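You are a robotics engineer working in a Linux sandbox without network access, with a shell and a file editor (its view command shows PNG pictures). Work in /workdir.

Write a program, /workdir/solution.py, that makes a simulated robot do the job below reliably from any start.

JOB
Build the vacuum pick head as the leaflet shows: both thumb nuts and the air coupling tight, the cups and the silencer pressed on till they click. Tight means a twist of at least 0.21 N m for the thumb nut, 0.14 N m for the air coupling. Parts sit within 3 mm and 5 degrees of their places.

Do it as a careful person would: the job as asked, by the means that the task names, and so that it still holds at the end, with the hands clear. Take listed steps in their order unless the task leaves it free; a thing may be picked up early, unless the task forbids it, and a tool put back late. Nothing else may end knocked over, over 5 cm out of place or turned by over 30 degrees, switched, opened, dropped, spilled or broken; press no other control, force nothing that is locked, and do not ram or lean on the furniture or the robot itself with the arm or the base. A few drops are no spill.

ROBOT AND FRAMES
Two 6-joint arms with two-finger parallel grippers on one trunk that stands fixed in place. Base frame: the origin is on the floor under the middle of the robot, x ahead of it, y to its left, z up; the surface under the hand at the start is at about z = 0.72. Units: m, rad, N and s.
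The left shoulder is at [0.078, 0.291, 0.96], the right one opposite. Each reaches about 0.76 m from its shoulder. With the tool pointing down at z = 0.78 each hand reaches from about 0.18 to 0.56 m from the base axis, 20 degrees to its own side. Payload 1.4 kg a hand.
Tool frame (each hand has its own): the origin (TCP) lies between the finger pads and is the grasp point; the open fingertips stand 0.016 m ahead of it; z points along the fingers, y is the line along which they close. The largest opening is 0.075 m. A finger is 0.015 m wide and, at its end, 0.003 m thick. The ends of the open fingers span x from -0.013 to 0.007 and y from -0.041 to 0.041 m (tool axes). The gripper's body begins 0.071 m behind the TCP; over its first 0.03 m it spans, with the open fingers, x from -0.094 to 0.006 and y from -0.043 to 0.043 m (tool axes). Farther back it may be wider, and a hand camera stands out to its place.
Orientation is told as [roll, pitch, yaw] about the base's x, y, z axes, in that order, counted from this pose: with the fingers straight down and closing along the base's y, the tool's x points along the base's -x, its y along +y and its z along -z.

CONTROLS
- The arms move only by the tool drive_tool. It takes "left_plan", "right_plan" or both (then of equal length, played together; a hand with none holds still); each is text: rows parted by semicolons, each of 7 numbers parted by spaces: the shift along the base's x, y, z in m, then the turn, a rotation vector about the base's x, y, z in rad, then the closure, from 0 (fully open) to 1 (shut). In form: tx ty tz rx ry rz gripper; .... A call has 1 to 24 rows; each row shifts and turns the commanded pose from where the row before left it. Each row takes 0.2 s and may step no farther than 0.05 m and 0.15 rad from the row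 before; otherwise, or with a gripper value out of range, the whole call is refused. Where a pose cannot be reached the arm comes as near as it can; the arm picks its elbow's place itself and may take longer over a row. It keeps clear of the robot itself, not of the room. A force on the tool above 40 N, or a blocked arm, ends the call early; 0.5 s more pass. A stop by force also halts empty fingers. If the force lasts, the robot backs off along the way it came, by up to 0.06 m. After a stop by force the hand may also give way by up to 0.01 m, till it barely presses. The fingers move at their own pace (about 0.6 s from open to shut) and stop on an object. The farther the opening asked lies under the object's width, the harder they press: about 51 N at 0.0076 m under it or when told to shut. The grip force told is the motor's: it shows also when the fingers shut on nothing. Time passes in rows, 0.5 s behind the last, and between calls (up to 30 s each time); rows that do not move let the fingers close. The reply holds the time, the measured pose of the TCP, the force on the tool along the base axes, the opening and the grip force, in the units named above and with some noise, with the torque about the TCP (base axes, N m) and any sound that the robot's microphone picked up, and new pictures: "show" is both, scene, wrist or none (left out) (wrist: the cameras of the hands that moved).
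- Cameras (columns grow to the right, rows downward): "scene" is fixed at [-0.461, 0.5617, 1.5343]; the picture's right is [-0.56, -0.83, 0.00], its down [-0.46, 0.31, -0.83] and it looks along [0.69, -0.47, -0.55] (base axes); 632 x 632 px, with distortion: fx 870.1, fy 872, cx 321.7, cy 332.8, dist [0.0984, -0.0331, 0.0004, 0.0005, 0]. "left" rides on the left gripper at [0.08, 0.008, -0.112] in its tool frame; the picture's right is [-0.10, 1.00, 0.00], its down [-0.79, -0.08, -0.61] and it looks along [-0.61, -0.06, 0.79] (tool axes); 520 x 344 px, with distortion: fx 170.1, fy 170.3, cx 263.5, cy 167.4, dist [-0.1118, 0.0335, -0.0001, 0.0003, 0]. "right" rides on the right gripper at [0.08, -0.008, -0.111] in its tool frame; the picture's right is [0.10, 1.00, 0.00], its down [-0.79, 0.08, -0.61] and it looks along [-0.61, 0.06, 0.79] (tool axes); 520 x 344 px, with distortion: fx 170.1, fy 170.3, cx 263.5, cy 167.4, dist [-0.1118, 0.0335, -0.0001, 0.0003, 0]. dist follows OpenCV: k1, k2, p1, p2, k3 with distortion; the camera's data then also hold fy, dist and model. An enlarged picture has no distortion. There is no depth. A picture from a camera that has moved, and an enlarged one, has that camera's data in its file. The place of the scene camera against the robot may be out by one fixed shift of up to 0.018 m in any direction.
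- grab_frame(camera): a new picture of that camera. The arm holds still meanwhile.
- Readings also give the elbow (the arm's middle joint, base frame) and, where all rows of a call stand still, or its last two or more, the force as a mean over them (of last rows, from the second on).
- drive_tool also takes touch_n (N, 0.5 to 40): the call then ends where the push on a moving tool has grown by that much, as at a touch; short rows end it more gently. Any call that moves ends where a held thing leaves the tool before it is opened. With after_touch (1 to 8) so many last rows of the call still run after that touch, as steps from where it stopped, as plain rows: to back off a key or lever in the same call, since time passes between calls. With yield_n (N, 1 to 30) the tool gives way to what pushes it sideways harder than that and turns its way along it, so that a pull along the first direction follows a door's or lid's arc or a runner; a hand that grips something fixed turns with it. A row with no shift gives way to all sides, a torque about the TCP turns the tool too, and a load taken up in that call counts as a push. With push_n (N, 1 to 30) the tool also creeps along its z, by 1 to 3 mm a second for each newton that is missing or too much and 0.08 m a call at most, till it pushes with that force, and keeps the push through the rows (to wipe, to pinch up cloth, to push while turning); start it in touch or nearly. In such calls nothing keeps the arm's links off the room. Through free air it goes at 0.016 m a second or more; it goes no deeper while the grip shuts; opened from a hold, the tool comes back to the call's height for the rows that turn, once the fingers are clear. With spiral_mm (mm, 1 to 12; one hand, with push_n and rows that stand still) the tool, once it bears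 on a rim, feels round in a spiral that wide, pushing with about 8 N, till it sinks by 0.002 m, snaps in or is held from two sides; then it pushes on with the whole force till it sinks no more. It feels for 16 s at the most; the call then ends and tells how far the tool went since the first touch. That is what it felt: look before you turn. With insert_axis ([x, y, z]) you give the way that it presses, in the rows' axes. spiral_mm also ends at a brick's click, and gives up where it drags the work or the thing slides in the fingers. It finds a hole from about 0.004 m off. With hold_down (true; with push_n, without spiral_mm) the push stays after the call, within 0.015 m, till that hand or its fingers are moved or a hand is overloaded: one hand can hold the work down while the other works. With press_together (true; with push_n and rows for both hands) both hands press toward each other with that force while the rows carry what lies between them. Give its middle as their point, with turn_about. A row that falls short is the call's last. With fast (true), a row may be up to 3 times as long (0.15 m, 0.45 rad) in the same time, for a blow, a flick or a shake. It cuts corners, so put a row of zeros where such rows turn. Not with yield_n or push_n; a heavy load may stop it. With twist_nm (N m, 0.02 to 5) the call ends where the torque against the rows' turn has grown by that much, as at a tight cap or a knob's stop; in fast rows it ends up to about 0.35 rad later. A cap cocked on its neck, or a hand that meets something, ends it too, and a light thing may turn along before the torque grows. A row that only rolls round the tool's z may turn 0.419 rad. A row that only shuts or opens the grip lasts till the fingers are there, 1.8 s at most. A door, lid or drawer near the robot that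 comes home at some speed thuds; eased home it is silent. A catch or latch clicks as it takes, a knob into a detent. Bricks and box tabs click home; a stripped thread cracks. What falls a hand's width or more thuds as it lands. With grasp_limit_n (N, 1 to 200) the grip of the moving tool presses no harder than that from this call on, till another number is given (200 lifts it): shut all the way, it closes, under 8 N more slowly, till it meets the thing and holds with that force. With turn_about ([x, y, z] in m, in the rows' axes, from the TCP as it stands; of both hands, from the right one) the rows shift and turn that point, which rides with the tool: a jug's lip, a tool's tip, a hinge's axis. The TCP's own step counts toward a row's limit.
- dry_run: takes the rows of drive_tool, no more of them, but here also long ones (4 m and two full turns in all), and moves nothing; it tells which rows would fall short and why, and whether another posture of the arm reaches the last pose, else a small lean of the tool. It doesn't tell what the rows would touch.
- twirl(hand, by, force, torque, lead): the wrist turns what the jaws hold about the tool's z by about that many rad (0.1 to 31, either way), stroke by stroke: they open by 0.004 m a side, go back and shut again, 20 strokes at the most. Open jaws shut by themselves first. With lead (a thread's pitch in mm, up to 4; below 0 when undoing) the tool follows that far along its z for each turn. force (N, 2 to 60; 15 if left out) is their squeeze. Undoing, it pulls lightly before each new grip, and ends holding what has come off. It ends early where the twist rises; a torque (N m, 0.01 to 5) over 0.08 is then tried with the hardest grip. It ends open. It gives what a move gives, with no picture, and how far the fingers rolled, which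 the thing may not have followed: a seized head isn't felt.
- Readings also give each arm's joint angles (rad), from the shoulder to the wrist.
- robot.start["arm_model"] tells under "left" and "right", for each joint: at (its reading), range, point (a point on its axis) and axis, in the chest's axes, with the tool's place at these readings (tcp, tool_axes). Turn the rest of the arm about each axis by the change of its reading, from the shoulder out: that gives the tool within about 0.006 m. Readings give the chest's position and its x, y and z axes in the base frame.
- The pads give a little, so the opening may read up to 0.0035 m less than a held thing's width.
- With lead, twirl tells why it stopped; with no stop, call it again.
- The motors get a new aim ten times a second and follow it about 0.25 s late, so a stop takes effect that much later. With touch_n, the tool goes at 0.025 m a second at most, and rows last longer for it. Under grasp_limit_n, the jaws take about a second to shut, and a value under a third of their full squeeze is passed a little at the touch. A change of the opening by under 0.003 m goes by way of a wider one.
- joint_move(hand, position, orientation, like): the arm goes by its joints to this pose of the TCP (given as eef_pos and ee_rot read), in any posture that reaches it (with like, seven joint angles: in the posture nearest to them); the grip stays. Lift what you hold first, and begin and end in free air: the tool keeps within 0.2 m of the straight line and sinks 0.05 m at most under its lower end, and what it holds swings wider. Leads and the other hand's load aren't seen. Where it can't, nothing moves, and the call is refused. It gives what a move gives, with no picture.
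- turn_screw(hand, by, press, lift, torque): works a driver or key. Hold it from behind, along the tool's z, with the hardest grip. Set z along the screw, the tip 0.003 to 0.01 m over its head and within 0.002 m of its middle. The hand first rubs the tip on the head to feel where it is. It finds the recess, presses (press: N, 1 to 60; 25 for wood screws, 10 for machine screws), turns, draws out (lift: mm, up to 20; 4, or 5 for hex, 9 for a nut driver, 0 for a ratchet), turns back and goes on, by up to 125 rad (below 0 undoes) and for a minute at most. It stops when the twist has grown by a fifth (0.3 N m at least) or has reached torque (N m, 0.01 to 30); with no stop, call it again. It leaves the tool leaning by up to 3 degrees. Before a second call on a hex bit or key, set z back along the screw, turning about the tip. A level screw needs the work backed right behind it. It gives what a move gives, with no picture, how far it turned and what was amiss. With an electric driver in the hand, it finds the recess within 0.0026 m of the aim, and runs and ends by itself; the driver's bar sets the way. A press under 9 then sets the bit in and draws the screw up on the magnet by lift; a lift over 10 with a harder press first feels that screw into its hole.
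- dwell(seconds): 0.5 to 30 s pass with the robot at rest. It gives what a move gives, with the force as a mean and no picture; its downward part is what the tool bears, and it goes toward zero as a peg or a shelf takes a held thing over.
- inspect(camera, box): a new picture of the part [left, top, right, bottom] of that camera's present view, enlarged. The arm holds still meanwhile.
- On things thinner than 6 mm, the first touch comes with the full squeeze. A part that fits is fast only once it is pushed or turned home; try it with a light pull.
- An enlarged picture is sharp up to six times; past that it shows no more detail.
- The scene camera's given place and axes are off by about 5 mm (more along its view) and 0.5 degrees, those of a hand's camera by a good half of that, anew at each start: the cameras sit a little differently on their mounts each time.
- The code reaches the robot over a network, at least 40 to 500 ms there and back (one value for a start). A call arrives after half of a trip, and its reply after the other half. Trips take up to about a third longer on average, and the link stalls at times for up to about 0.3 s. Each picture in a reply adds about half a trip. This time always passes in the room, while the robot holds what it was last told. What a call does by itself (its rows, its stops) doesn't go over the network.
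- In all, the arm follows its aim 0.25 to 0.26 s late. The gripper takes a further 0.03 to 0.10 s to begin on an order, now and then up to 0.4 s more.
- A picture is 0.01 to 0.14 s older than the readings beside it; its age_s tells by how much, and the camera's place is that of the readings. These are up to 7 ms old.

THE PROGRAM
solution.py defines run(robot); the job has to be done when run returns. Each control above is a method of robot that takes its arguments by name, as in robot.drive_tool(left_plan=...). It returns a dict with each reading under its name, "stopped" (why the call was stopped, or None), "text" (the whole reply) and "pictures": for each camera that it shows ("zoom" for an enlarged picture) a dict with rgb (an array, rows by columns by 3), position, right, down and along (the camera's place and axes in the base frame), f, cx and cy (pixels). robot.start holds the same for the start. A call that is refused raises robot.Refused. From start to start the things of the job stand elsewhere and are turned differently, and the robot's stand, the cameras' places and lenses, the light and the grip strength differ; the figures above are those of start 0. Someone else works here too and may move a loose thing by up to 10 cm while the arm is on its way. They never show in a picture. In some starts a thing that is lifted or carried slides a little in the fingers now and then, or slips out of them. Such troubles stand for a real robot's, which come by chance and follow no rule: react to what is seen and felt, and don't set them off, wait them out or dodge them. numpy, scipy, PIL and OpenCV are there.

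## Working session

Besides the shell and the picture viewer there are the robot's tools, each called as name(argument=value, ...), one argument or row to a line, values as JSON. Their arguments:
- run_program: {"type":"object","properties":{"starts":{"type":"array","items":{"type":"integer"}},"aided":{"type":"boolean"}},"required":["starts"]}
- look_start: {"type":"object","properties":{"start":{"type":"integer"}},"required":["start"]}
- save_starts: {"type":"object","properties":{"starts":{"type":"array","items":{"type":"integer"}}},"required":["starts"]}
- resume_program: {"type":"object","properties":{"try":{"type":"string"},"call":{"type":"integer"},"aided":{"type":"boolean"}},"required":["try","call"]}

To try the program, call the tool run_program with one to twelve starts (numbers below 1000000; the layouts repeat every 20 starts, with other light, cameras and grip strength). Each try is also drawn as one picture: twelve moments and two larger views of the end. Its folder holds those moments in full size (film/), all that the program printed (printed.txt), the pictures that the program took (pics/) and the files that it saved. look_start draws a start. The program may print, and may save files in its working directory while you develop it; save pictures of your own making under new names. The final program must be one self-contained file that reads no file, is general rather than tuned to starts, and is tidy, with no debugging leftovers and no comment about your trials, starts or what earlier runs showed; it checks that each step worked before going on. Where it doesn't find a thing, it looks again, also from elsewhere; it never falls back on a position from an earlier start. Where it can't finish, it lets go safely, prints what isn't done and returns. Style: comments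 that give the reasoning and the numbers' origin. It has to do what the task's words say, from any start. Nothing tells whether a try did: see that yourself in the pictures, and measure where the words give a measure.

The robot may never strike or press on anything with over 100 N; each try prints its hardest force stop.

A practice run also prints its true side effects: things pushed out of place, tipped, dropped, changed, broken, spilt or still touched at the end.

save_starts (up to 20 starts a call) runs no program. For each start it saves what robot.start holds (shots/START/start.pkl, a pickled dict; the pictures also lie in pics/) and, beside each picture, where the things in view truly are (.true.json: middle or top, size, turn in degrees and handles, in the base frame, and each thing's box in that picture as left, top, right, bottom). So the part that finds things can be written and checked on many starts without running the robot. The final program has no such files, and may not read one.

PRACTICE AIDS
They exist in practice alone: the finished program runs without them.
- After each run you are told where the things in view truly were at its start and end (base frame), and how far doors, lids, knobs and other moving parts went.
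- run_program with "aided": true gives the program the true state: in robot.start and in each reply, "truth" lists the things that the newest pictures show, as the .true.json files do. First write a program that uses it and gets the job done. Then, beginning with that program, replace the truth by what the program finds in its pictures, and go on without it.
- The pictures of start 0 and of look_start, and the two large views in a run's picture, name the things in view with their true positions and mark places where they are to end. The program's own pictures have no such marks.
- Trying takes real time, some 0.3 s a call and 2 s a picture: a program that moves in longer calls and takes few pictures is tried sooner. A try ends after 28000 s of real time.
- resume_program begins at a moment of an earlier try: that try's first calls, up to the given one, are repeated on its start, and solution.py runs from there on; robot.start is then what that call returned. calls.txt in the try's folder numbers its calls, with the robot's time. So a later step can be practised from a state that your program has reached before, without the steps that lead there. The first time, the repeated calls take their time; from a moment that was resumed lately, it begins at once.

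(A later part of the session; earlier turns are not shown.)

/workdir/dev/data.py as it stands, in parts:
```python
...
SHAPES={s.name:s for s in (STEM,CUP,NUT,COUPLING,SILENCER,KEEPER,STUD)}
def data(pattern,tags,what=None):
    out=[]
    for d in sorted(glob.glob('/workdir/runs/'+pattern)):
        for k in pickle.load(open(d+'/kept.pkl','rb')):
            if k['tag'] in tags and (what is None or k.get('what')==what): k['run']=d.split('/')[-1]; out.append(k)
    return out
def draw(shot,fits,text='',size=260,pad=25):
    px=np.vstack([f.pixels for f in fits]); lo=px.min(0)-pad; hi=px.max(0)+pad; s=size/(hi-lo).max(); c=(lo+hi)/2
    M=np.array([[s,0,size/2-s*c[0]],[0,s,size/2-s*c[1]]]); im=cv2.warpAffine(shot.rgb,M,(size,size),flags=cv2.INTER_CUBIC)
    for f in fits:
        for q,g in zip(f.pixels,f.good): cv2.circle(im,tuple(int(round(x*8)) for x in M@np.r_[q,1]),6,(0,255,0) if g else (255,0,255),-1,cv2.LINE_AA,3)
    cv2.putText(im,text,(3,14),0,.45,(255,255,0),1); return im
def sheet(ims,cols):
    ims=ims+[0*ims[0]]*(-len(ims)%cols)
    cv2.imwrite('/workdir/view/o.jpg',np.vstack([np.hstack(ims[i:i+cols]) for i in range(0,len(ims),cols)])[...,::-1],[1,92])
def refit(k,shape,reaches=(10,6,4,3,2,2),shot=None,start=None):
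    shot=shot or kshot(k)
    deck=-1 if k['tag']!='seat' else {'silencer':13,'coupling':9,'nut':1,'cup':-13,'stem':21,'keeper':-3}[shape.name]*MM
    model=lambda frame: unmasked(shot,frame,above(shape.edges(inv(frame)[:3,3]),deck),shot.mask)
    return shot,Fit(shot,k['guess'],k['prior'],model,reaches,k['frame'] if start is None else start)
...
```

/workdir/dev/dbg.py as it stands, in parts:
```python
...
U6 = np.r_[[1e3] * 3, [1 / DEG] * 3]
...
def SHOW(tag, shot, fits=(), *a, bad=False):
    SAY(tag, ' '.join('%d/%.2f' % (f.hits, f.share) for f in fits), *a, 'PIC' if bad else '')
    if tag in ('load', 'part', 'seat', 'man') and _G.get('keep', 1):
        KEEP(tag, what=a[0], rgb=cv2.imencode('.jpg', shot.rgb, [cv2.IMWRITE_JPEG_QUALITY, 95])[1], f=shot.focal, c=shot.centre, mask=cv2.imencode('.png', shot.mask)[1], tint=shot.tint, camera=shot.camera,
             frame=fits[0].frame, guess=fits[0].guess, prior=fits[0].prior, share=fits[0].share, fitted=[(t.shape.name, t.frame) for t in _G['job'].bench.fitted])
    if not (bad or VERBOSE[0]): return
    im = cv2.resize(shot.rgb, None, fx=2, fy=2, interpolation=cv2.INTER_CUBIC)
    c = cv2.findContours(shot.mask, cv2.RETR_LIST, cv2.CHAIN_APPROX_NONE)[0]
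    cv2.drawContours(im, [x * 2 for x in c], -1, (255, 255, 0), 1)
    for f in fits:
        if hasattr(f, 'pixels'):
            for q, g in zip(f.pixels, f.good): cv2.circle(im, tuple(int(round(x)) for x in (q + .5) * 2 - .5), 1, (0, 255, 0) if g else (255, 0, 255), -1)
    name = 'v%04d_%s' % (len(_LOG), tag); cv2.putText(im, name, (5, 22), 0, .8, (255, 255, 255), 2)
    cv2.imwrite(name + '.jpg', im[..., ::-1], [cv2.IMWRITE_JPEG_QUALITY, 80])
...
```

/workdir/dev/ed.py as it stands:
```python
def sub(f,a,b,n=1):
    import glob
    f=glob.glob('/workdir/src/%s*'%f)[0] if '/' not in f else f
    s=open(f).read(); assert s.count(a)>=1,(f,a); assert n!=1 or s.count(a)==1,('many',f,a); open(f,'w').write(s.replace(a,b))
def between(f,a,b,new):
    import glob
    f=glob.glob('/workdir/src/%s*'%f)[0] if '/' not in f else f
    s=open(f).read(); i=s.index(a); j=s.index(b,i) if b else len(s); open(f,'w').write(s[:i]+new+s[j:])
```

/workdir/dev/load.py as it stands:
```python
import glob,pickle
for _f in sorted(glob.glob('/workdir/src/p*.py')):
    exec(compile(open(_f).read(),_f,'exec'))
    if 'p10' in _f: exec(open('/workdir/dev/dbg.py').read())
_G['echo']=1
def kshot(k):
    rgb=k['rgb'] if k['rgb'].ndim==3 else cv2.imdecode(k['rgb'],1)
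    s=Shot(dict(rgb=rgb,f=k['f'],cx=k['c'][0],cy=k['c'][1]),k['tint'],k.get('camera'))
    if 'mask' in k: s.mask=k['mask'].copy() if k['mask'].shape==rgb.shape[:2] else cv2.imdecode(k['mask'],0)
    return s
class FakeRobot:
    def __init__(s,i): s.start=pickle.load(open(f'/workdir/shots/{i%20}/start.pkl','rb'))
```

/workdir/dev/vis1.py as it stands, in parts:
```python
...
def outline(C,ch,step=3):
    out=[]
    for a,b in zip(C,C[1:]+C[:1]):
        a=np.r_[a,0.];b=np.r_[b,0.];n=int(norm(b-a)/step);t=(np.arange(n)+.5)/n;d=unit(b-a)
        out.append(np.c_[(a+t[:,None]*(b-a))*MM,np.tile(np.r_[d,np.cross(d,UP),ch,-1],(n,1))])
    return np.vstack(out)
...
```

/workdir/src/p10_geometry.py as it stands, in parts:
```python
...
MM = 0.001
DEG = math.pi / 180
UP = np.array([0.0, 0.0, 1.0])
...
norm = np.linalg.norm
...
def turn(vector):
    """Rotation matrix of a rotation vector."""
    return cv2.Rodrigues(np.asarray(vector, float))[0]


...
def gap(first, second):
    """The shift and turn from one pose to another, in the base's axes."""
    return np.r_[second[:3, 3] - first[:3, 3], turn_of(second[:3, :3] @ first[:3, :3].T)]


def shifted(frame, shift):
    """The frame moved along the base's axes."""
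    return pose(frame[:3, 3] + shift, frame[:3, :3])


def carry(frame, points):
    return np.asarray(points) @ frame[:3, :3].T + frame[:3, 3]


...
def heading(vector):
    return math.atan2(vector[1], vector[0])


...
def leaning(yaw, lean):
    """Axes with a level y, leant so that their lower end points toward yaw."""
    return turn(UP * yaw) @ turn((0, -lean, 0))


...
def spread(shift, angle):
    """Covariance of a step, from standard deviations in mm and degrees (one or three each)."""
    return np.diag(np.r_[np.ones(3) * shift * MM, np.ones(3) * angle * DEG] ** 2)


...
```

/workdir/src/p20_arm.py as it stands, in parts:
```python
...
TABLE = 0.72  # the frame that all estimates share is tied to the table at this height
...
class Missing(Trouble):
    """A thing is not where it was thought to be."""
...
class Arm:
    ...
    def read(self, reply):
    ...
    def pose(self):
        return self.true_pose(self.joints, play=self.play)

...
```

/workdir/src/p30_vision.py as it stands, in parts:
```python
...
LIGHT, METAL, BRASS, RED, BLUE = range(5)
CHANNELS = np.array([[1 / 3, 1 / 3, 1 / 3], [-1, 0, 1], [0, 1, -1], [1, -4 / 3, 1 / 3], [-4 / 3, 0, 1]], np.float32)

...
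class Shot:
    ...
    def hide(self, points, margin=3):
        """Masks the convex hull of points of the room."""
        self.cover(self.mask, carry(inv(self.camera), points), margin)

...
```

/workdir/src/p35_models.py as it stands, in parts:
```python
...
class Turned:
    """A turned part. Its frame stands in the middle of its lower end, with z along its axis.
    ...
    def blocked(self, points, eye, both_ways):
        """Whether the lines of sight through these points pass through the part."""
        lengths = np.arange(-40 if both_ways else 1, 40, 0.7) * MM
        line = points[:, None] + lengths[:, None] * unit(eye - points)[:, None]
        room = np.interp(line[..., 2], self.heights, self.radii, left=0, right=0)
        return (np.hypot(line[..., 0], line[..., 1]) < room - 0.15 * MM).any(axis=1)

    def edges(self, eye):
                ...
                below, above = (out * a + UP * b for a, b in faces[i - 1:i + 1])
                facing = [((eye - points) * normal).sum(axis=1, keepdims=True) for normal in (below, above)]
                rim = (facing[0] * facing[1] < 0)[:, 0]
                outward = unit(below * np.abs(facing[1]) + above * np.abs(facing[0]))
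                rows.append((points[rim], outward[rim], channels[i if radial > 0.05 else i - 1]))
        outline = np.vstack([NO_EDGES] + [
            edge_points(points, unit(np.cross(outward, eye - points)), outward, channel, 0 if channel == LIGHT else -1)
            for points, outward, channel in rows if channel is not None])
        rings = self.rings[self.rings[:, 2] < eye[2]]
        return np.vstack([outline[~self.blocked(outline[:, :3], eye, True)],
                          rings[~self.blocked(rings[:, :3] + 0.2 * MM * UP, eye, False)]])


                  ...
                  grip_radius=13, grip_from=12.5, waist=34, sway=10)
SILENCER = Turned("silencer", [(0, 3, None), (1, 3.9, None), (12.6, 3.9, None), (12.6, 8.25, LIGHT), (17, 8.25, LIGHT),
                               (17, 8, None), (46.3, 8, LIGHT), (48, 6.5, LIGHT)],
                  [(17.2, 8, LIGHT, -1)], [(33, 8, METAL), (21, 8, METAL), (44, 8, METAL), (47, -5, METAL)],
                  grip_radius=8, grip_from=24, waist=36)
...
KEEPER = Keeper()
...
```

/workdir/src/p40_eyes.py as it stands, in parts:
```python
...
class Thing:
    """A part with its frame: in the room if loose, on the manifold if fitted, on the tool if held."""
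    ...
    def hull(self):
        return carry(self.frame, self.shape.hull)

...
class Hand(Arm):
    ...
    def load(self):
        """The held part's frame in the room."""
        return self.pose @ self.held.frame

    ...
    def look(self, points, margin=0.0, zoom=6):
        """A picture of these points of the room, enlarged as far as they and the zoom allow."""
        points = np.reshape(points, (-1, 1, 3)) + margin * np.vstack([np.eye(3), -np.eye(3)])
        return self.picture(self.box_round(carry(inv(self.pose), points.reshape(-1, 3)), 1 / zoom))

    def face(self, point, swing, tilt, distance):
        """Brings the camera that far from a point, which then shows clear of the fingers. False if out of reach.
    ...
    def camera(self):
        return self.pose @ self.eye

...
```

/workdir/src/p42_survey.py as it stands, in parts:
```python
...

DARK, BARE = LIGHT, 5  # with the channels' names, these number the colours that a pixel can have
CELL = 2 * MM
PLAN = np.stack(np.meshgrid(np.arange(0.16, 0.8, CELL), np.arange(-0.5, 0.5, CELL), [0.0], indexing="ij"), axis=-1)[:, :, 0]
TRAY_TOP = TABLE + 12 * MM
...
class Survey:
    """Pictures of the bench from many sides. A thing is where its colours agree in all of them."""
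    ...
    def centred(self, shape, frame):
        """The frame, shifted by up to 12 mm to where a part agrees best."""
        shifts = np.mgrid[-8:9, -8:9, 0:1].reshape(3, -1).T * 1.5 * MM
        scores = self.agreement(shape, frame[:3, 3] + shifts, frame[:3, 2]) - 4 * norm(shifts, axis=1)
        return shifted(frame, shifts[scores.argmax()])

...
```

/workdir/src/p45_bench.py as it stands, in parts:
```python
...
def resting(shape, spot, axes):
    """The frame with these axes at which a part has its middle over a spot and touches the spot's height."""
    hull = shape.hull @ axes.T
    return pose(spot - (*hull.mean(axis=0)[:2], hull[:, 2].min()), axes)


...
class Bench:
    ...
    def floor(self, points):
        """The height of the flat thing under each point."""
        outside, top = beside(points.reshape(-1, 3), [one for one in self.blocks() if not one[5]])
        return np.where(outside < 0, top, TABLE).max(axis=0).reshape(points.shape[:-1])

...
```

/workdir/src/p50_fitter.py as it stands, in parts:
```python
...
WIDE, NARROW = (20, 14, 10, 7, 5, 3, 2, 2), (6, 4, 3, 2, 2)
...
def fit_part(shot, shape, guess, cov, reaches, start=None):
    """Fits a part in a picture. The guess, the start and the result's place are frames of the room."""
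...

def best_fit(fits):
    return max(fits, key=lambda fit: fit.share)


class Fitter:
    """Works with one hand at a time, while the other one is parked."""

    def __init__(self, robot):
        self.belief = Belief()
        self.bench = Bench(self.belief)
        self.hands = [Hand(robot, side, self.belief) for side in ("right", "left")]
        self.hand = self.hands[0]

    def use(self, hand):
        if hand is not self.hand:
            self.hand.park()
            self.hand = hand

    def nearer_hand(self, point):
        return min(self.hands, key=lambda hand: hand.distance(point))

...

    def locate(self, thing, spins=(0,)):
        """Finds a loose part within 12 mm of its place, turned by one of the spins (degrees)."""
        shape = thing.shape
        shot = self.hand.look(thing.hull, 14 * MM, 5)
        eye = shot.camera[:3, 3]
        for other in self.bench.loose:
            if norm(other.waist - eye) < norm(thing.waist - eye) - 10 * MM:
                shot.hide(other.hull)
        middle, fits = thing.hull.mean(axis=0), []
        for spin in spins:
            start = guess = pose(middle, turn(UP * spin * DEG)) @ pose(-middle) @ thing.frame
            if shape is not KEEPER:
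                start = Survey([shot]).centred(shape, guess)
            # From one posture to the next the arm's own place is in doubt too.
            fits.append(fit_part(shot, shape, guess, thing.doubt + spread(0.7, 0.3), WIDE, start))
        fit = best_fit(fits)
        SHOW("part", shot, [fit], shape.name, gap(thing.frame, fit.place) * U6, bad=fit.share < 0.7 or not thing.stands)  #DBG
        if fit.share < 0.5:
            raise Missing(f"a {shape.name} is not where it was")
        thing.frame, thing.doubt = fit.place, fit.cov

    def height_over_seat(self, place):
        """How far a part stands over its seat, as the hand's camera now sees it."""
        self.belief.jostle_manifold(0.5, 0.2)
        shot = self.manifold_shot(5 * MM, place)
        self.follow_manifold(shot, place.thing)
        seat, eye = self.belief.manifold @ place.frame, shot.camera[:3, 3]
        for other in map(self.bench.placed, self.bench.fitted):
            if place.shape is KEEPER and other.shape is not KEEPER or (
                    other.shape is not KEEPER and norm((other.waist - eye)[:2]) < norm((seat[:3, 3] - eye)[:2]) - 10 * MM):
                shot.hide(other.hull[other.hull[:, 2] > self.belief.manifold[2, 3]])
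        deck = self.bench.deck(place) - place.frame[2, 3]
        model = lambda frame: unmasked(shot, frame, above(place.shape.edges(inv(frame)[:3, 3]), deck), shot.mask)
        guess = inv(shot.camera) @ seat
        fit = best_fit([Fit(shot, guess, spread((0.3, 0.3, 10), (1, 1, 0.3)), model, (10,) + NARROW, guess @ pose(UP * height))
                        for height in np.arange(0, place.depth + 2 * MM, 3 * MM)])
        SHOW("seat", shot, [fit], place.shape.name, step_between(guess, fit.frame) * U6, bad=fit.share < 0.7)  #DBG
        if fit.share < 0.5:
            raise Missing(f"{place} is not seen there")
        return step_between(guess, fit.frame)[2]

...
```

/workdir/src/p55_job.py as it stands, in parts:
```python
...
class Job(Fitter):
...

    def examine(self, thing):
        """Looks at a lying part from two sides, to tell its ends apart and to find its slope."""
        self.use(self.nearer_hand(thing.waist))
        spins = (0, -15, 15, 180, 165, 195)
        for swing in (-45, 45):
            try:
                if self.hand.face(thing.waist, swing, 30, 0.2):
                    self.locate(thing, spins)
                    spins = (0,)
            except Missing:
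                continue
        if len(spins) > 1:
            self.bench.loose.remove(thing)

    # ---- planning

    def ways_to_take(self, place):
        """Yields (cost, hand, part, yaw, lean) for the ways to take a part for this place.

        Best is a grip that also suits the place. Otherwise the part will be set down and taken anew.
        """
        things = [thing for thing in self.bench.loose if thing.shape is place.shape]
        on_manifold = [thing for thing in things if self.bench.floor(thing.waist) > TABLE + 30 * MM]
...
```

```bash
cd /workdir && python3 - <<'E'
exec(open('dev/ed.py').read())
between('p35','SILENCER = Turned(','TIGHT =','''SILENCER = Turned("silencer", [(0, 3.05, LIGHT), (1, 3.95, LIGHT), (12, 3.95, LIGHT), (12, 8.5, LIGHT), (16.2, 8.5, LIGHT),
                               (16.2, 8, None), (46, 8, LIGHT), (48, 6.5, LIGHT)],
                  [(16.22, 8, LIGHT, 0)], [(33, 8, METAL), (21, 8, METAL), (44, 8, METAL), (47, -5, METAL), (14, 8.5, DARK)],
                  grip_radius=8, grip_from=24, waist=36)

''')
sub('p35','''        rings = self.rings[self.rings[:, 2] < eye[2]]
        return np.vstack([outline[~self.blocked(outline[:, :3], eye, True)],
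                          rings[~self.blocked(rings[:, :3] + 0.2 * MM * UP, eye, False)]])''','''        return np.vstack([outline[~self.blocked(outline[:, :3], eye, True)],
                          self.rings[~self.blocked(self.rings[:, :3] + 0.2 * MM * UP, eye, False)]])''')
sub('p42','''DARK, BARE = LIGHT, 5  # with the channels' names, these number the colours that a pixel can have
''','')
sub('p30','''CHANNELS = np.array(''','''DARK, BARE = LIGHT, 5  # with the channels' names, these number the colours that a pixel can have
CHANNELS = np.array(''')
E
grep -n -E "silencer|stock|TROUBLE" runs/031_start39/trace.txt | cut -c1-230 | head -50; ls shots/19 shots/19/pics; python3 - <<'E'
import json,glob
for s in (19,6,13):
  for f in glob.glob('/workdir/shots/%d/**/*.true.json'%s,recursive=True):
    d=json.load(open(f)); d=d if isinstance(d,list) else d.get('things',d)
    for t in d:
        if isinstance(t,dict) and (t.get('tilt',0)>5): print(s,f[-22:],t)
E
```

```text
17:[96 133s] part 93/0.67 silencer [-2.8  2.9 -4.9  1.3  9.6  7.7] PIC
18:[99 139s] part 84/0.59 silencer [ 3.1 -1.3  0.3  0.   1.4 -1. ] PIC
19:[99 139s] stock stem:6 keeper:1 nut:2 cup:6 coupling:1 silencer:1 least 0.54 lying [('stem', array([0.45, 0.15, 0.73]), array([-0.9 ,  0.41, -0.15])), ('silencer', array([0.63, 0.27, 0.73]), array([-0.97,  0.14,  0.19]))]
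111:[348 436s] TROUBLE a nut is not where it was
115:[399 508s] part 81/0.74 silencer [-48.4  13.3  10.1  36.7  -9.8 170.7] PIC
116:[402 513s] part 39/0.34 silencer [-3.3  6.2  5.9  0.2  1.8 -0.9] PIC
117:[402 513s] stock stem:0 keeper:0 nut:2 cup:6 coupling:1 silencer:1 least 0.58 lying [('silencer', array([0.65, 0.27, 0.72]), array([ 0.85, -0.32, -0.42]))]
316:[824 1201s] plan the silencer at +32 mm along the manifold left 33.37 [0.648 0.269 0.723] 339.43 32.00
317:[827 1206s] part 39/0.35 silencer [ 0.736 -0.285 -0.306  0.176 -0.122  0.445] PIC
318:[827 1206s] TROUBLE a silencer is not where it was
321:[837 1218s] seat 30/0.24 silencer [ 0.1 -0.   5.7  0.4  0.6 -0. ] PIC
322:[878 1276s] part 74/0.65 silencer [-45.5  14.6  16.   48.9  -6.4 141.3] PIC
323:[881 1282s] part 29/0.25 silencer [-5.   5.7  4.1  0.6  1.6 -0.5] PIC
324:[881 1282s] stock stem:0 keeper:0 nut:0 cup:0 coupling:0 silencer:1 least 0.66 lying [('silencer', array([0.65, 0.27, 0.72]), array([ 0.66, -0.45, -0.6 ]))]
325:[881 1282s] plan the silencer at +32 mm along the manifold left 33.45 [0.651 0.27  0.723] 325.80 32.00
326:[884 1288s] part 32/0.44 silencer [-0.104 -0.437 -0.247 -0.13  -0.625  0.328] PIC
327:[884 1288s] TROUBLE a silencer is not where it was
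330:[894 1300s] seat 27/0.22 silencer [ 0.  -0.   5.9  0.3  0.5  0. ] PIC
331:[935 1358s] part 92/0.65 silencer [-7.3  5.8 -4.8  1.3 10.1  7.5] PIC
332:[938 1364s] part 87/0.61 silencer [ 3.3 -2.2 -0.2  0.   0.8 -0.5] PIC
333:[938 1364s] stock stem:0 keeper:0 nut:0 cup:0 coupling:0 silencer:1 least 0.62 lying [('silencer', array([0.63, 0.27, 0.73]), array([-0.97,  0.14,  0.19]))]
334:[938 1364s] plan the silencer at +32 mm along the manifold left 19.61 [0.633 0.274 0.73 ] -8.13 40.00
335:[941 1369s] part 67/0.48 silencer [-0.4  0.7 -2.3 -0.2 -0.1 -0.9] PIC
336:[941 1369s] TROUBLE a silencer is not where it was
339:[951 1380s] seat 25/0.20 silencer [ 0.1  0.   5.9 -0.1 -0.4 -0. ] PIC
340:[992 1440s] part 66/0.47 silencer [-4.3  1.4 -0.1 -0.  -8.   2.4] PIC
341:[995 1445s] part 61/0.43 silencer [-9.7 -3.1 -3.9  0.   1.5 -1. ] PIC
342:[995 1445s] stock stem:0 keeper:0 nut:0 cup:0 coupling:0 silencer:0 least 1.00 lying []
343:[995 1445s] TROUBLE no silencer is found within reach
346:[1005 1457s] seat 27/0.22 silencer [ 0.1 -0.   5.8  0.1  0.3 -0. ] PIC
347:[1046 1515s] part 91/0.65 silencer [-7.3  5.8 -5.1  1.3 10.   7.8] PIC
348:[1049 1520s] part 80/0.57 silencer [ 3.3 -1.7  0.1  0.   1.1 -0.7] PIC
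349:[1049 1520s] stock stem:0 keeper:0 nut:0 cup:0 coupling:0 silencer:1 least 0.66 lying [('silencer', array([0.63, 0.27, 0.73]), array([-0.97,  0.14,  0.19]))]
350:[1049 1520s] plan the silencer at +32 mm along the manifold left 19.61 [0.633 0.274 0.73 ] -7.98 40.00
351:[1052 1526s] part 75/0.53 silencer [-1.4  1.2 -2.  -0.3 -1.1 -0.7] PIC
353:[1063 1536s] load 35/0.92 silencer [-4.9  0.2 14.  -0.2 11.1 -0.1] 
354:[1066 1543s] load 31/0.86 silencer [ 0.248 -0.064 -0.149 -0.082 -0.083  0.   ] 
357:[1090 1567s] TROUBLE the silencer does not go in
359:[1099 1582s] load 35/1.00 silencer [ 0.058 -0.075 -0.173 -0.136 -0.051 -0.   ] 
362:[1124 1611s] TROUBLE the silencer does not go in
363:[1129 1619s] load 38/1.00 silencer [-0.1 -0.  -2.9  0.1  0.   0. ] 
shots/19:
pics
start.pkl

shots/19/pics:
000_left.json
000_left.png
000_left.true.json
000_right.json
000_right.png
000_right.true.json
000_scene.json
000_scene.png
000_scene.true.json
19 cs/000_scene.true.json {'name': 'brass stem', 'centre': [0.463, 0.151, 0.729], 'size': [0.018, 0.018, 0.054], 'yaw': -105.0, 'tilt': 98, 'foot_top_z': [0.712, 0.745], 'box': [310, 274, 343, 289]}
19 cs/000_right.true.json {'name': 'brass stem', 'centre': [0.463, 0.151, 0.729], 'size': [0.018, 0.018, 0.054], 'yaw': -105.0, 'tilt': 98, 'foot_top_z': [0.712, 0.745], 'box': [371, 159, 389, 178]}
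19 ics/000_left.true.json {'name': 'brass stem', 'centre': [0.463, 0.151, 0.729], 'size': [0.018, 0.018, 0.054], 'yaw': -105.0, 'tilt': 98, 'foot_top_z': [0.712, 0.745], 'box': [168, 163, 174, 178]}
6 cs/000_scene.true.json {'name': 'brass stem', 'centre': [0.449, 0.189, 0.74], 'size': [0.018, 0.018, 0.054], 'yaw': -75.0, 'tilt': 98, 'foot_top_z': [0.726, 0.755], 'box': [179, 509, 223, 524]}
6 cs/000_right.true.json {'name': 'brass stem', 'centre': [0.449, 0.189, 0.74], 'size': [0.018, 0.018, 0.054], 'yaw': -75.0, 'tilt': 98, 'foot_top_z': [0.726, 0.755], 'box': [416, 152, 429, 170]}
6 ics/000_left.true.json {'name': 'brass stem', 'centre': [0.449, 0.189, 0.74], 'size': [0.018, 0.018, 0.054], 'yaw': -75.0, 'tilt': 98, 'foot_top_z': [0.726, 0.755], 'box': [127, 138, 144, 154]}
13 cs/000_scene.true.json {'name': 'suction cup', 'centre': [0.441, -0.226, 0.741], 'size': [0.02, 0.02, 0.024], 'yaw': -131.0, 'tilt': 85, 'foot_top_z': [0.727, 0.754], 'box': [381, 268, 388, 279]}
13 cs/000_right.true.json {'name': 'suction cup', 'centre': [0.441, -0.226, 0.741], 'size': [0.02, 0.02, 0.024], 'yaw': -131.0, 'tilt': 85, 'foot_top_z': [0.727, 0.754], 'box': [196, 136, 210, 147]}
13 ics/000_left.true.json {'name': 'suction cup', 'centre': [0.441, -0.226, 0.741], 'size': [0.02, 0.02, 0.024], 'yaw': -131.0, 'tilt': 85, 'foot_top_z': [0.727, 0.754], 'box': [80, 142, 95, 154]}
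```

```bash
cd /workdir && cat > dev/b5.py <<'E'
exec(open('/workdir/dev/data.py').read())
ims=[]
D=data('031_start39',('part','load'),'silencer')
good=D[1]['camera']@D[1]['frame']
for k in D:
    shot=kshot(k)
    if k['tag']=='part':
        th=Thing(SILENCER,good); middle=th.hull.mean(0); fits=[]
        for spin in (0,-15,15,180,165,195):
            guess=pose(middle, turn(UP * spin * DEG)) @ pose(-middle) @ th.frame
            fits.append(fit_part(shot,SILENCER,guess,th.doubt+spread(.7,.3),WIDE,Survey([shot]).centred(SILENCER,guess)))
        f=best_fit(fits); print(k['n'],[round(f.share,2) for f in fits],f.place[:3,3]*1e3,f.place[:3,2],carry(f.place,SILENCER.hull)[:,2].min())
    else: _,f=refit(k,SILENCER)
    ims.append(draw(shot,[f],'%d %.2f'%(k['n'],f.share),260,45))
sheet(ims[:20],5)
E
python3 dev/b5.py
```

```text
96 [np.float64(0.67), np.float64(0.72), np.float64(0.44), np.float64(0.34), np.float64(0.26), np.float64(0.33)] [666.97 262.35 711.54] [-0.82  0.33  0.47] 0.7086264607157052
99 [np.float64(0.55), np.float64(0.5), np.float64(0.68), np.float64(0.25), np.float64(0.37), np.float64(0.2)] [667.61 278.37 712.33] [-0.88 -0.1   0.46] 0.7093845125899918
399 [np.float64(0.49), np.float64(0.75), np.float64(0.57), np.float64(0.24), np.float64(0.31), np.float64(0.34)] [666.01 262.04 712.97] [-0.83  0.33  0.46] 0.7100189329118954
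402 [np.float64(0.63), np.float64(0.54), np.float64(0.63), np.float64(0.27), np.float64(0.23), np.float64(0.25)] [669.24 274.63 716.75] [-0.94 -0.02  0.35] 0.7132196021363694
827 [np.float64(0.54), np.float64(0.54), np.float64(0.63), np.float64(0.22), np.float64(0.23), np.float64(0.12)] [662.46 268.51 720.41] [-0.96  0.14  0.25] 0.715372793158437
878 [np.float64(0.54), np.float64(0.69), np.float64(0.41), np.float64(0.21), np.float64(0.28), np.float64(0.33)] [666.59 263.12 712.64] [-0.83  0.33  0.45] 0.7096790969356093
881 [np.float64(0.61), np.float64(0.46), np.float64(0.63), np.float64(0.25), np.float64(0.18), np.float64(0.2)] [666.06 278.01 714.2 ] [-0.9  -0.13  0.41] 0.7111031657496568
884 [np.float64(0.48), np.float64(0.6), np.float64(0.41), np.float64(0.22), np.float64(0.21), np.float64(0.39)] [666.68 263.72 713.4 ] [-0.85  0.31  0.42] 0.7103413271235054
935 [np.float64(0.54), np.float64(0.6), np.float64(0.39), np.float64(0.21), np.float64(0.27), np.float64(0.25)] [665.72 264.59 714.65] [-0.86  0.31  0.41] 0.7115720153790412
938 [np.float64(0.61), np.float64(0.52), np.float64(0.63), np.float64(0.23), np.float64(0.33), np.float64(0.29)] [666.96 277.86 712.25] [-0.88 -0.1   0.46] 0.7093095831908248
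941 [np.float64(0.61), np.float64(0.63), np.float64(0.69), np.float64(0.22), np.float64(0.19), np.float64(0.27)] [672.28 269.56 718.64] [-0.98  0.11  0.16] 0.7124434478178493
992 [0.0, 0.0, 0.0, 0.0, 0.0, 0.0] [668.11 269.09 723.64] [-0.97  0.14  0.19] 0.7178362259256771Traceback (most recent call last):
  File "/workdir/dev/b5.py", line 14, in <module>
    ims.append(draw(shot,[f],'%d %.2f'%(k['n'],f.share),260,45))
               ~~~~^^^^^^^^^^^^^^^^^^^^^^^^^^^^^^^^^^^^^^^^^^^^
  File "<string>", line 10, in draw
AttributeError: 'Fit' object has no attribute 'pixels'
```

View /workdir/view/o.jpg

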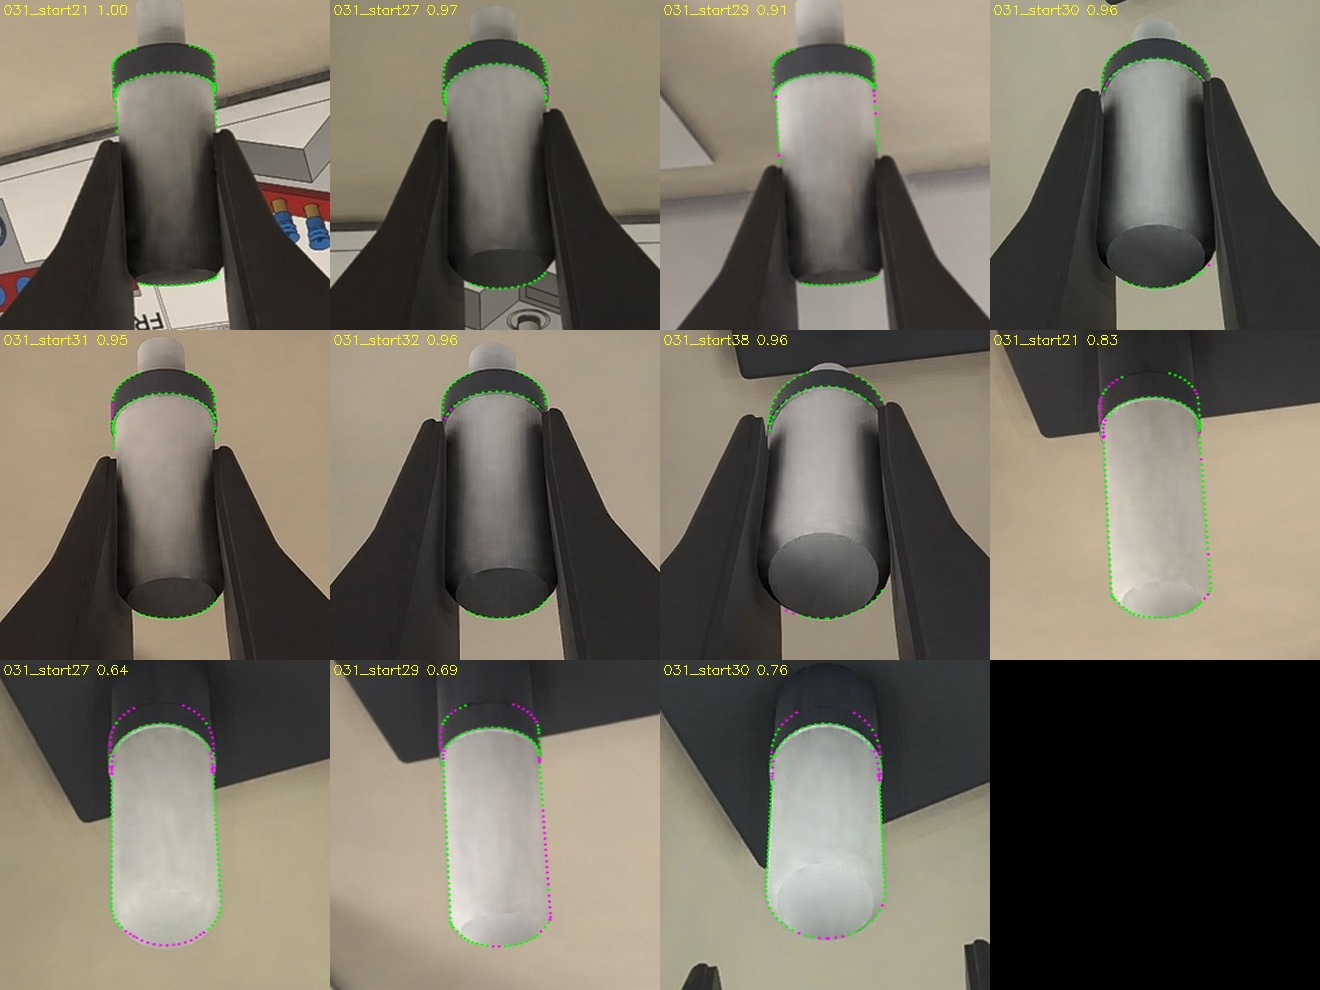

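```bash
cd /workdir && sed -i "s/    ims.append(draw(shot,\[f\],'%d %.2f'%(k\['n'\],f.share),260,45))/    if hasattr(f,'pixels'): ims.append(draw(shot,[f],'%d %.2f'%(k['n'],f.share),330,45))/; s/sheet(ims\[:20\],5)/sheet(ims[:5]+ims[10:11]+ims[-7:-1],4)/; s/\[round(f.share,2) for f in fits\]/np.array([f.share for f in fits])/" dev/b5.py && python3 dev/b5.py >/dev/null
```

```text
(no output)
```

View /workdir/view/o.jpg

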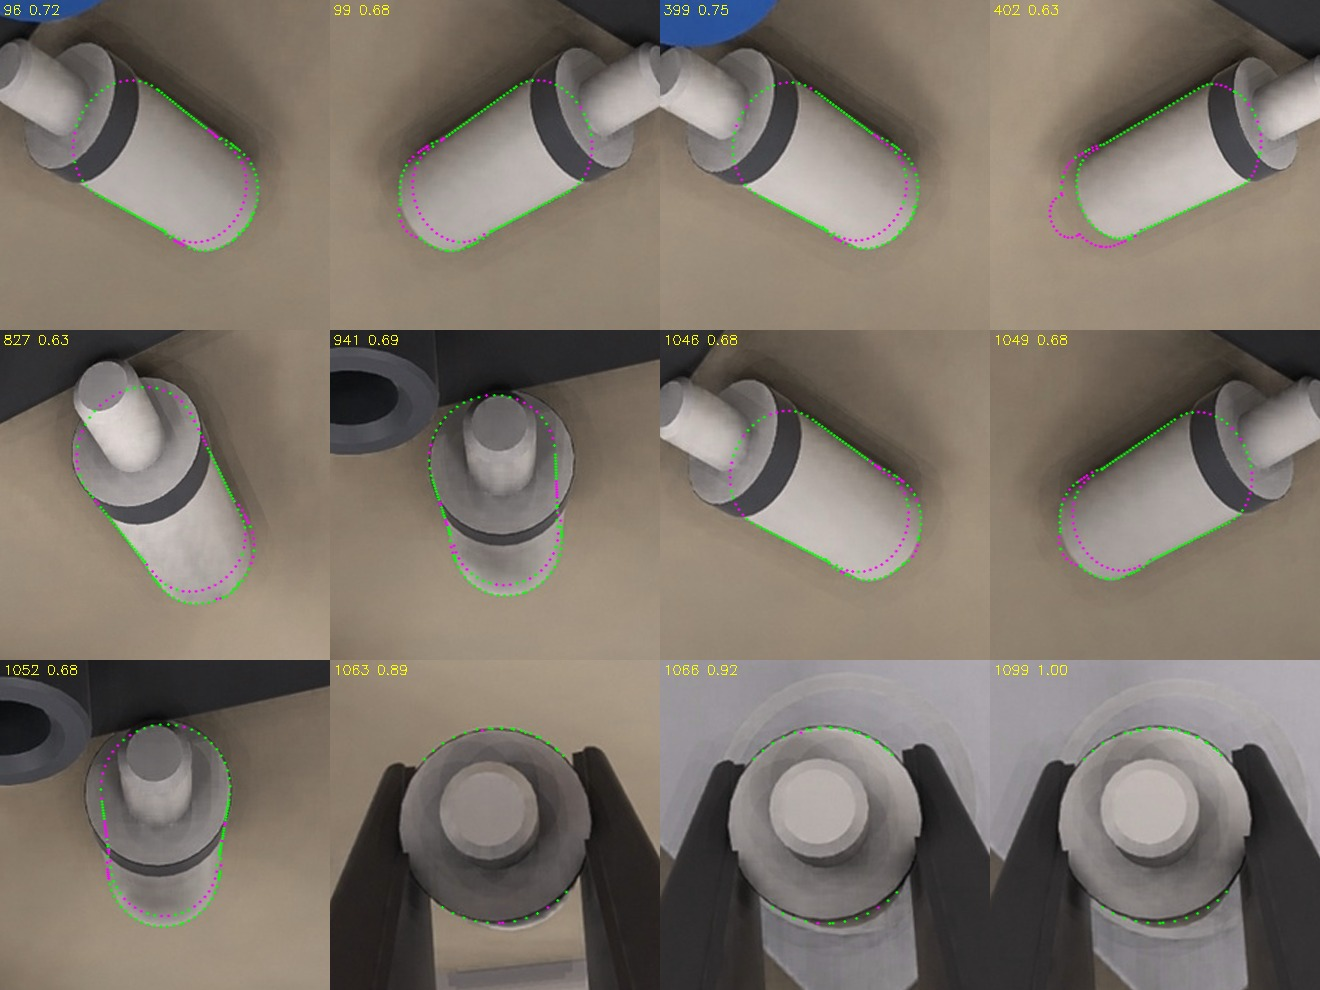

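```bash
cd /workdir && cat > dev/b5.py <<'E'
exec(open('/workdir/dev/data.py').read())
import time
ims=[]
D=data('031_start39',('part',))
D=[k for k in D if (k['camera']@k['guess'])[2,2]<.8 and k['what']!='keeper']
for k in D:
    shot=kshot(k); shape=SHAPES[k['what']]; g=k['camera']@k['guess']; t0=time.time()
    middle=carry(g,shape.hull).mean(0); fits=[]; sv=Survey([shot])
    for spin in (0,-20,20,180,160,200):
      for slope in (90,70,110):
        guess=resting(shape,np.r_[middle[:2],TABLE],leaning(heading(g[:3,2])+math.pi+spin*DEG,slope*DEG))
        th=Thing(shape,guess)
        fits.append(fit_part(shot,shape,guess,th.doubt+spread(.7,.3),WIDE,sv.centred(shape,guess)))
    f=best_fit(fits); print(k['n'],k['what'],np.array([f.share for f in fits]),f.place[:3,3]*1e3,f.place[:3,2],'%.1f %.1fs'%(carry(f.place,shape.hull)[:,2].min()*1e3,time.time()-t0))
    if hasattr(f,'pixels'): ims.append(draw(shot,[f],'%d %.2f'%(k['n'],f.share),260,45))
sheet(ims[:15],5)
E
python3 dev/b5.py
```

```text
90 stem [0.85 0.19 0.9  0.59 0.41 0.28 0.21 0.12 0.18 0.27 0.35 0.2  0.55 0.27 0.34 0.12 0.2  0.16] [478.28 140.53 733.1 ] [-0.9   0.39 -0.17] 719.7 1.2s
93 stem [0.86 0.52 0.87 0.88 0.15 0.89 0.23 0.51 0.19 0.26 0.44 0.24 0.17 0.25 0.15 0.2  0.24 0.43] [477.76 140.57 732.86] [-0.89  0.42 -0.18] 719.1 1.3s
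96 silencer [0.49 0.52 0.41 0.24 0.64 0.2  0.41 0.25 0.42 0.37 0.2  0.12 0.26 0.2  0.18 0.23 0.27 0.07] [665.44 264.43 714.77] [-0.85  0.3   0.42] 711.6 1.0s
99 silencer [0.44 0.61 0.28 0.4  0.48 0.37 0.31 0.63 0.16 0.5  0.25 0.28 0.38 0.64 0.29 0.19 0.19 0.14] [612.47 282.36 728.81] [ 0.96 -0.28 -0.03] 719.4 0.6s
240 stem [0.62 0.38 0.54 0.32 0.31 0.38 0.24 0.46 0.28 0.25 0.27 0.18 0.23 0.13 0.13 0.28 0.21 0.08] [479.25 139.49 729.14] [-0.91  0.41 -0.01] 720.0 0.7s
399 silencer [0.43 0.3  0.14 0.17 0.17 0.68 0.48 0.31 0.21 0.53 0.71 0.24 0.24 0.52 0.11 0.41 0.54 0.41] [665.44 262.49 713.6 ] [-0.82  0.34  0.46] 710.5 0.8s
402 silencer [0.91 0.39 0.34 0.28 0.51 0.29 0.89 0.28 0.89 0.55 0.58 0.27 0.39 0.23 0.55 0.3  0.58 0.22] [606.87 276.12 737.07] [ 0.97 -0.1  -0.24] 718.3 0.8s
827 silencer [0.33 0.22 0.47 0.28 0.15 0.23 0.68 0.66 0.33 0.56 0.59 0.23 0.34 0.18 0.19 0.46 0.57 0.42] [606.88 275.38 729.84] [ 0.98 -0.12 -0.14] 715.7 0.7s
878 silencer [0.2  0.2  0.06 0.18 0.14 0.08 0.19 0.16 0.06 0.49 0.63 0.26 0.54 0.68 0.07 0.35 0.45 0.36] [665.83 263.57 713.41] [-0.82  0.33  0.46] 710.4 0.6s
881 silencer [0.36 0.31 0.2  0.2  0.19 0.2  0.89 0.33 0.28 0.56 0.31 0.29 0.24 0.18 0.35 0.53 0.42 0.22] [606.2  275.58 735.98] [ 0.97 -0.1  -0.23] 717.4 0.6s
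884 silencer [0.3  0.12 0.61 0.14 0.13 0.29 0.4  0.31 0.36 0.16 0.34 0.28 0.3  0.29 0.23 0.54 0.53 0.32] [616.47 286.2  741.65] [ 0.81 -0.37 -0.44] 714.1 0.7s
935 silencer [0.51 0.56 0.46 0.28 0.66 0.27 0.37 0.31 0.37 0.15 0.23 0.11 0.23 0.21 0.07 0.11 0.15 0.06] [666.   263.33 712.86] [-0.82  0.34  0.46] 709.8 0.7s
938 silencer [0.53 0.62 0.3  0.39 0.39 0.41 0.24 0.61 0.15 0.28 0.24 0.43 0.37 0.59 0.19 0.18 0.2  0.19] [669.6  274.05 716.07] [-0.94  0.01  0.35] 712.2 0.7s
941 silencer [0.62 0.61 0.66 0.54 0.28 0.39 0.38 0.4  0.16 0.15 0.2  0.08 0.14 0.29 0.18 0.22 0.29 0.18] [654.14 269.66 709.21] [-0.81  0.17  0.56] 706.5 0.7s
992 silencer [0.27 0.28 0.4  0.26 0.34 0.25 0.26 0.23 0.28 0.13 0.22 0.33 0.24 0.15 0.32 0.2  0.15 0.23] [516.2  105.58 750.04] [-0.98 -0.07 -0.2 ] 733.1 0.7s
995 silencer [0.33 0.37 0.36 0.3  0.21 0.31 0.27 0.42 0.26 0.41 0.31 0.29 0.34 0.24 0.33 0.26 0.2  0.39] [516.33 115.57 723.16] [-0.94 -0.06  0.34] 719.2 0.7s
1046 silencer [0.52 0.52 0.4  0.24 0.66 0.17 0.45 0.25 0.42 0.22 0.21 0.11 0.2  0.22 0.21 0.11 0.21 0.08] [665.59 264.29 713.9 ] [-0.84  0.32  0.43] 710.8 0.6s
1049 silencer [0.48 0.57 0.48 0.38 0.55 0.33 0.27 0.54 0.15 0.46 0.32 0.35 0.56 0.62 0.17 0.2  0.13 0.22] [612.67 282.87 728.16] [ 0.96 -0.28 -0.03] 718.6 0.7s
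1052 silencer [0.65 0.55 0.49 0.41 0.44 0.39 0.24 0.41 0.18 0.14 0.18 0.05 0.22 0.22 0.2  0.27 0.21 0.21] [669.89 269.74 719.2 ] [-0.97  0.17  0.18] 712.9 0.5s
```

View /workdir/view/o.jpg

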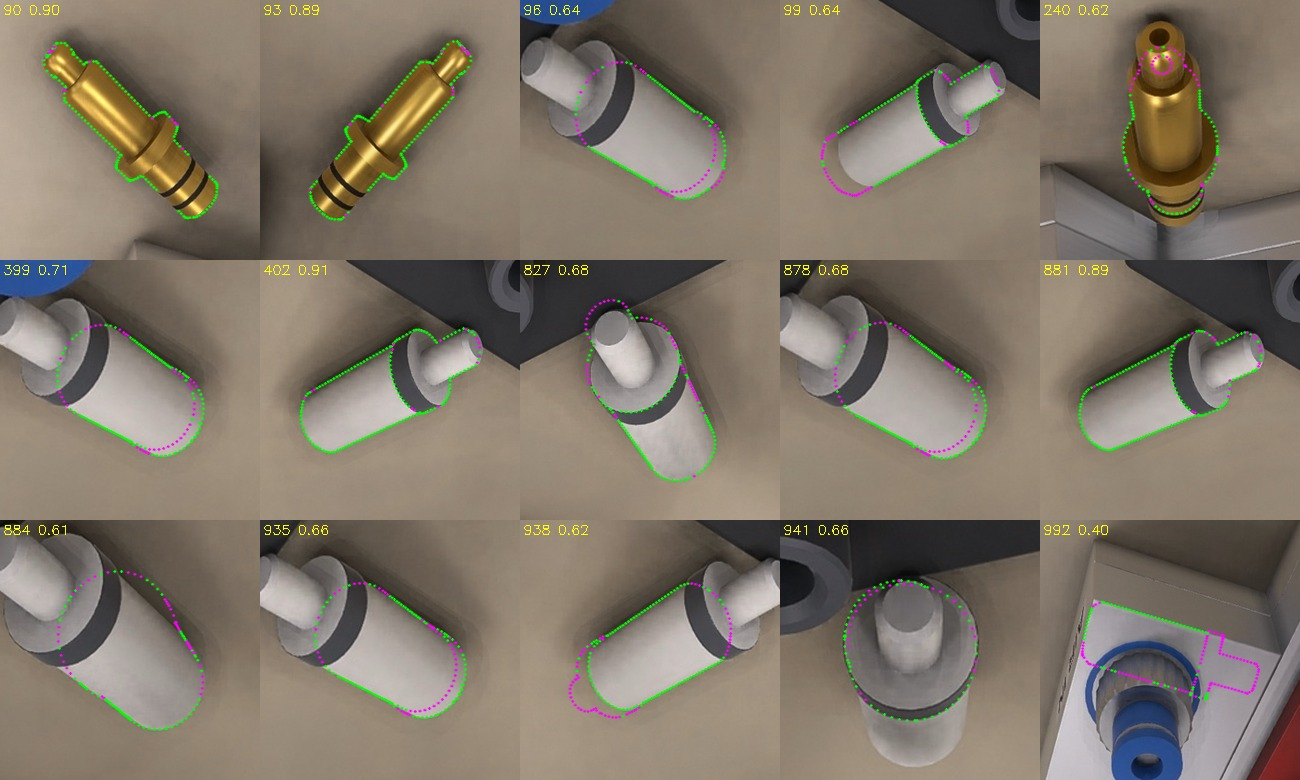

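```bash
cd /workdir && python3 - <<'E'
exec(open('dev/ed.py').read())
between('p50','    def locate(self, thing, spins=(0,)):','    def height_over_seat','''    def part_shot(self, thing, margin):
        """A picture of a loose part, with the parts that stand before it masked."""
        shot = self.hand.look(thing.hull, margin, 5)
        eye = shot.camera[:3, 3]
        for other in self.bench.loose:
            if norm(other.waist - eye) < norm(thing.waist - eye) - 10 * MM:
                shot.hide(other.hull)
        return shot

    def locate(self, thing):
        """Finds a loose part within 12 mm of its place."""
        shot = self.part_shot(thing, 14 * MM)
        starts = [thing.frame] if thing.shape is KEEPER else [thing.frame, Survey([shot]).centred(thing.shape, thing.frame)]
        fit = best_fit([refit(shot, thing, start) for start in starts])
        SHOW("part", shot, [fit], thing.shape.name, gap(thing.frame, fit.place) * U6, bad=fit.share < 0.7 or not thing.stands)  #DBG
        if fit.share < 0.5:
            raise Missing(f"a {thing.shape.name} is not where it was")
        thing.frame, thing.doubt = fit.place, fit.cov

''')
sub('p50','''def best_fit(fits):''','''def refit(shot, thing, start=None):
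    """The same for a loose part. From one posture to the next the arm's own place is in doubt too."""
    return fit_part(shot, thing.shape, thing.frame, thing.doubt + spread(0.7, 0.3), WIDE, start)


def best_fit(fits):''')
between('p55','    def examine(self, thing):','    # ---- planning','''    def examine(self, thing):
        """Looks at a lying part from two sides. What does not prove to be that part is forgotten."""
        self.use(self.nearer_hand(thing.waist))
        shots = [self.part_shot(thing, 28 * MM) for swing in (-45, 45) if self.hand.face(thing.waist, swing, 30, 0.2)]
        share, found = tumbled(shots, thing, self.bench.floor(thing.waist))
        for shot in shots: SHOW("lying", shot, [refit(shot, found)], thing.shape.name, share, gap(thing.frame, found.frame) * U6, bad=True)  #DBG
        self.bench.loose.remove(thing)
        if share > 0.55:
            self.bench.loose.append(found)

''')
sub('p50','''class Fitter:''','''def tumbled(shots, thing, floor):
    """How a part lies, which end is which and how it slopes: (the share of its edges found, the part).

    It is fitted from many guesses in each picture, and the best of those are tried in all pictures.
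    """
    shape, painted = thing.shape, UP * thing.shape.paint[0][0] * MM
    spot = np.r_[carry(thing.frame, painted)[:2], floor]
    candidates = []
    for shot in shots:
        survey, fits = Survey([shot]), []
        for spin in (0, -15, 15, 180, 165, 195):
            for slope in (-15, 0, 15):
                frame = resting(shape, spot, leaning(heading(-thing.frame[:3, 2]) + spin * DEG, (90 + slope) * DEG))
                guess = Thing(shape, shifted(frame, (spot - carry(frame, painted)) * (1, 1, 0)))
                fits += [refit(shot, guess, start) for start in (guess.frame, survey.centred(shape, guess.frame))]
        candidates += [Thing(shape, fit.place) for fit in sorted(fits, key=lambda fit: -fit.share)[:4]]
    results = [(0, thing)]
    for candidate in candidates:
        shares = []
        for shot in shots * 2:
            fit = refit(shot, candidate)
            shares.append(fit.share)
            if fit.hits:
                candidate.frame, candidate.doubt = fit.place, fit.cov
        sunk = max(0, TABLE - 3 * MM - candidate.hull[:, 2].min())
        results.append((np.mean(shares[len(shots):]) - 30 * sunk, candidate))
    return max(results, key=lambda result: result[0])


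class Fitter:''')
sub('dev/data.py','def refit(k','def krefit(k')
sub('dev/dbg.py',"('load', 'part', 'seat', 'man')","('load', 'part', 'seat', 'man', 'lying')")
E
sed -i 's/=refit(/=krefit(/; s/ refit(/ krefit(/' dev/b[1-4].py
cat > dev/b5.py <<'E'
exec(open('/workdir/dev/data.py').read())
import time
ims=[]
for run in ('031_start39','031_start26','031_start33'):
  D=data(run,('part',))
  D=[k for k in D if (k['camera']@k['guess'])[2,2]<.8 and k['what']!='keeper']
  for a,b in zip(D,D[1:]):
    if b['n']-a['n']!=3: continue
    shots=[kshot(a),kshot(b)]; shape=SHAPES[a['what']]; g=a['camera']@a['guess']; t0=time.time()
    sh,th=tumbled(shots,Thing(shape,g),TABLE if '39' in run else TRAY_TOP)
    print(run,a['n'],a['what'],'%.2f'%sh,th.frame[:3,3]*1e3,th.frame[:3,2],'%.1f %.1fs'%(th.hull[:,2].min()*1e3,time.time()-t0))
    for s in shots[:1 if '39' in run else 2]:
        f=refit(s,th)
        if f.hits: ims.append(draw(s,[f],'%d %.2f'%(a['n'],f.share),260,45))
sheet(ims[:15],5)
E
python3 dev/b5.py
```

```text
031_start39 90 stem 0.87 [477.73 140.71 732.79] [-0.9   0.41 -0.16] 720.1 4.6s
031_start39 93 stem 0.44 [477.81 140.6  732.8 ] [-0.89  0.42 -0.18] 719.0 2.1s
031_start39 96 silencer 0.82 [607.8  278.96 734.57] [ 0.97 -0.14 -0.2 ] 717.6 3.0s
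031_start39 399 silencer 0.84 [607.34 278.22 734.86] [ 0.97 -0.14 -0.2 ] 717.8 3.0s
031_start39 878 silencer 0.18 [630.1  273.27 723.31] [ 0.99 -0.03  0.1 ] 716.1 3.2s
031_start39 881 silencer 0.83 [606.61 278.76 734.02] [ 0.97 -0.14 -0.2 ] 717.0 3.2s
031_start39 935 silencer 0.83 [607.58 278.75 734.22] [ 0.97 -0.15 -0.2 ] 717.2 3.1s
031_start39 938 silencer 0.86 [607.33 278.61 734.44] [ 0.97 -0.14 -0.21] 717.2 3.0s
031_start39 992 silencer 0.35 [450.73 107.09 746.14] [0.98 0.06 0.18] 739.9 3.1s
031_start39 1046 silencer 0.83 [607.64 279.15 734.29] [ 0.97 -0.14 -0.2 ] 717.3 3.1s
031_start39 1049 silencer 0.86 [607.17 279.3  734.13] [ 0.97 -0.14 -0.2 ] 716.9 3.0s
031_start26 90 stem 0.68 [410.71 184.14 741.22] [ 0.95  0.3  -0.13] 729.2 3.8s
031_start26 284 stem 0.71 [410.91 183.73 741.66] [ 0.95  0.3  -0.13] 729.7 3.9s
031_start26 338 stem 0.68 [411.83 183.26 741.89] [ 0.95  0.3  -0.13] 729.9 3.9s
031_start26 392 stem 0.67 [411.54 183.   741.93] [ 0.95  0.3  -0.13] 729.9 3.9s
031_start26 446 stem 0.67 [411.48 182.62 741.98] [ 0.94  0.31 -0.13] 730.1 4.1s
031_start26 500 stem 0.64 [412.58 182.85 741.  ] [ 0.95  0.3  -0.12] 729.2 4.6s
031_start33 89 cup 0.96 [ 439.89 -220.43  739.43] [ 0.48 -0.87  0.1 ] 731.8 3.3s
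```

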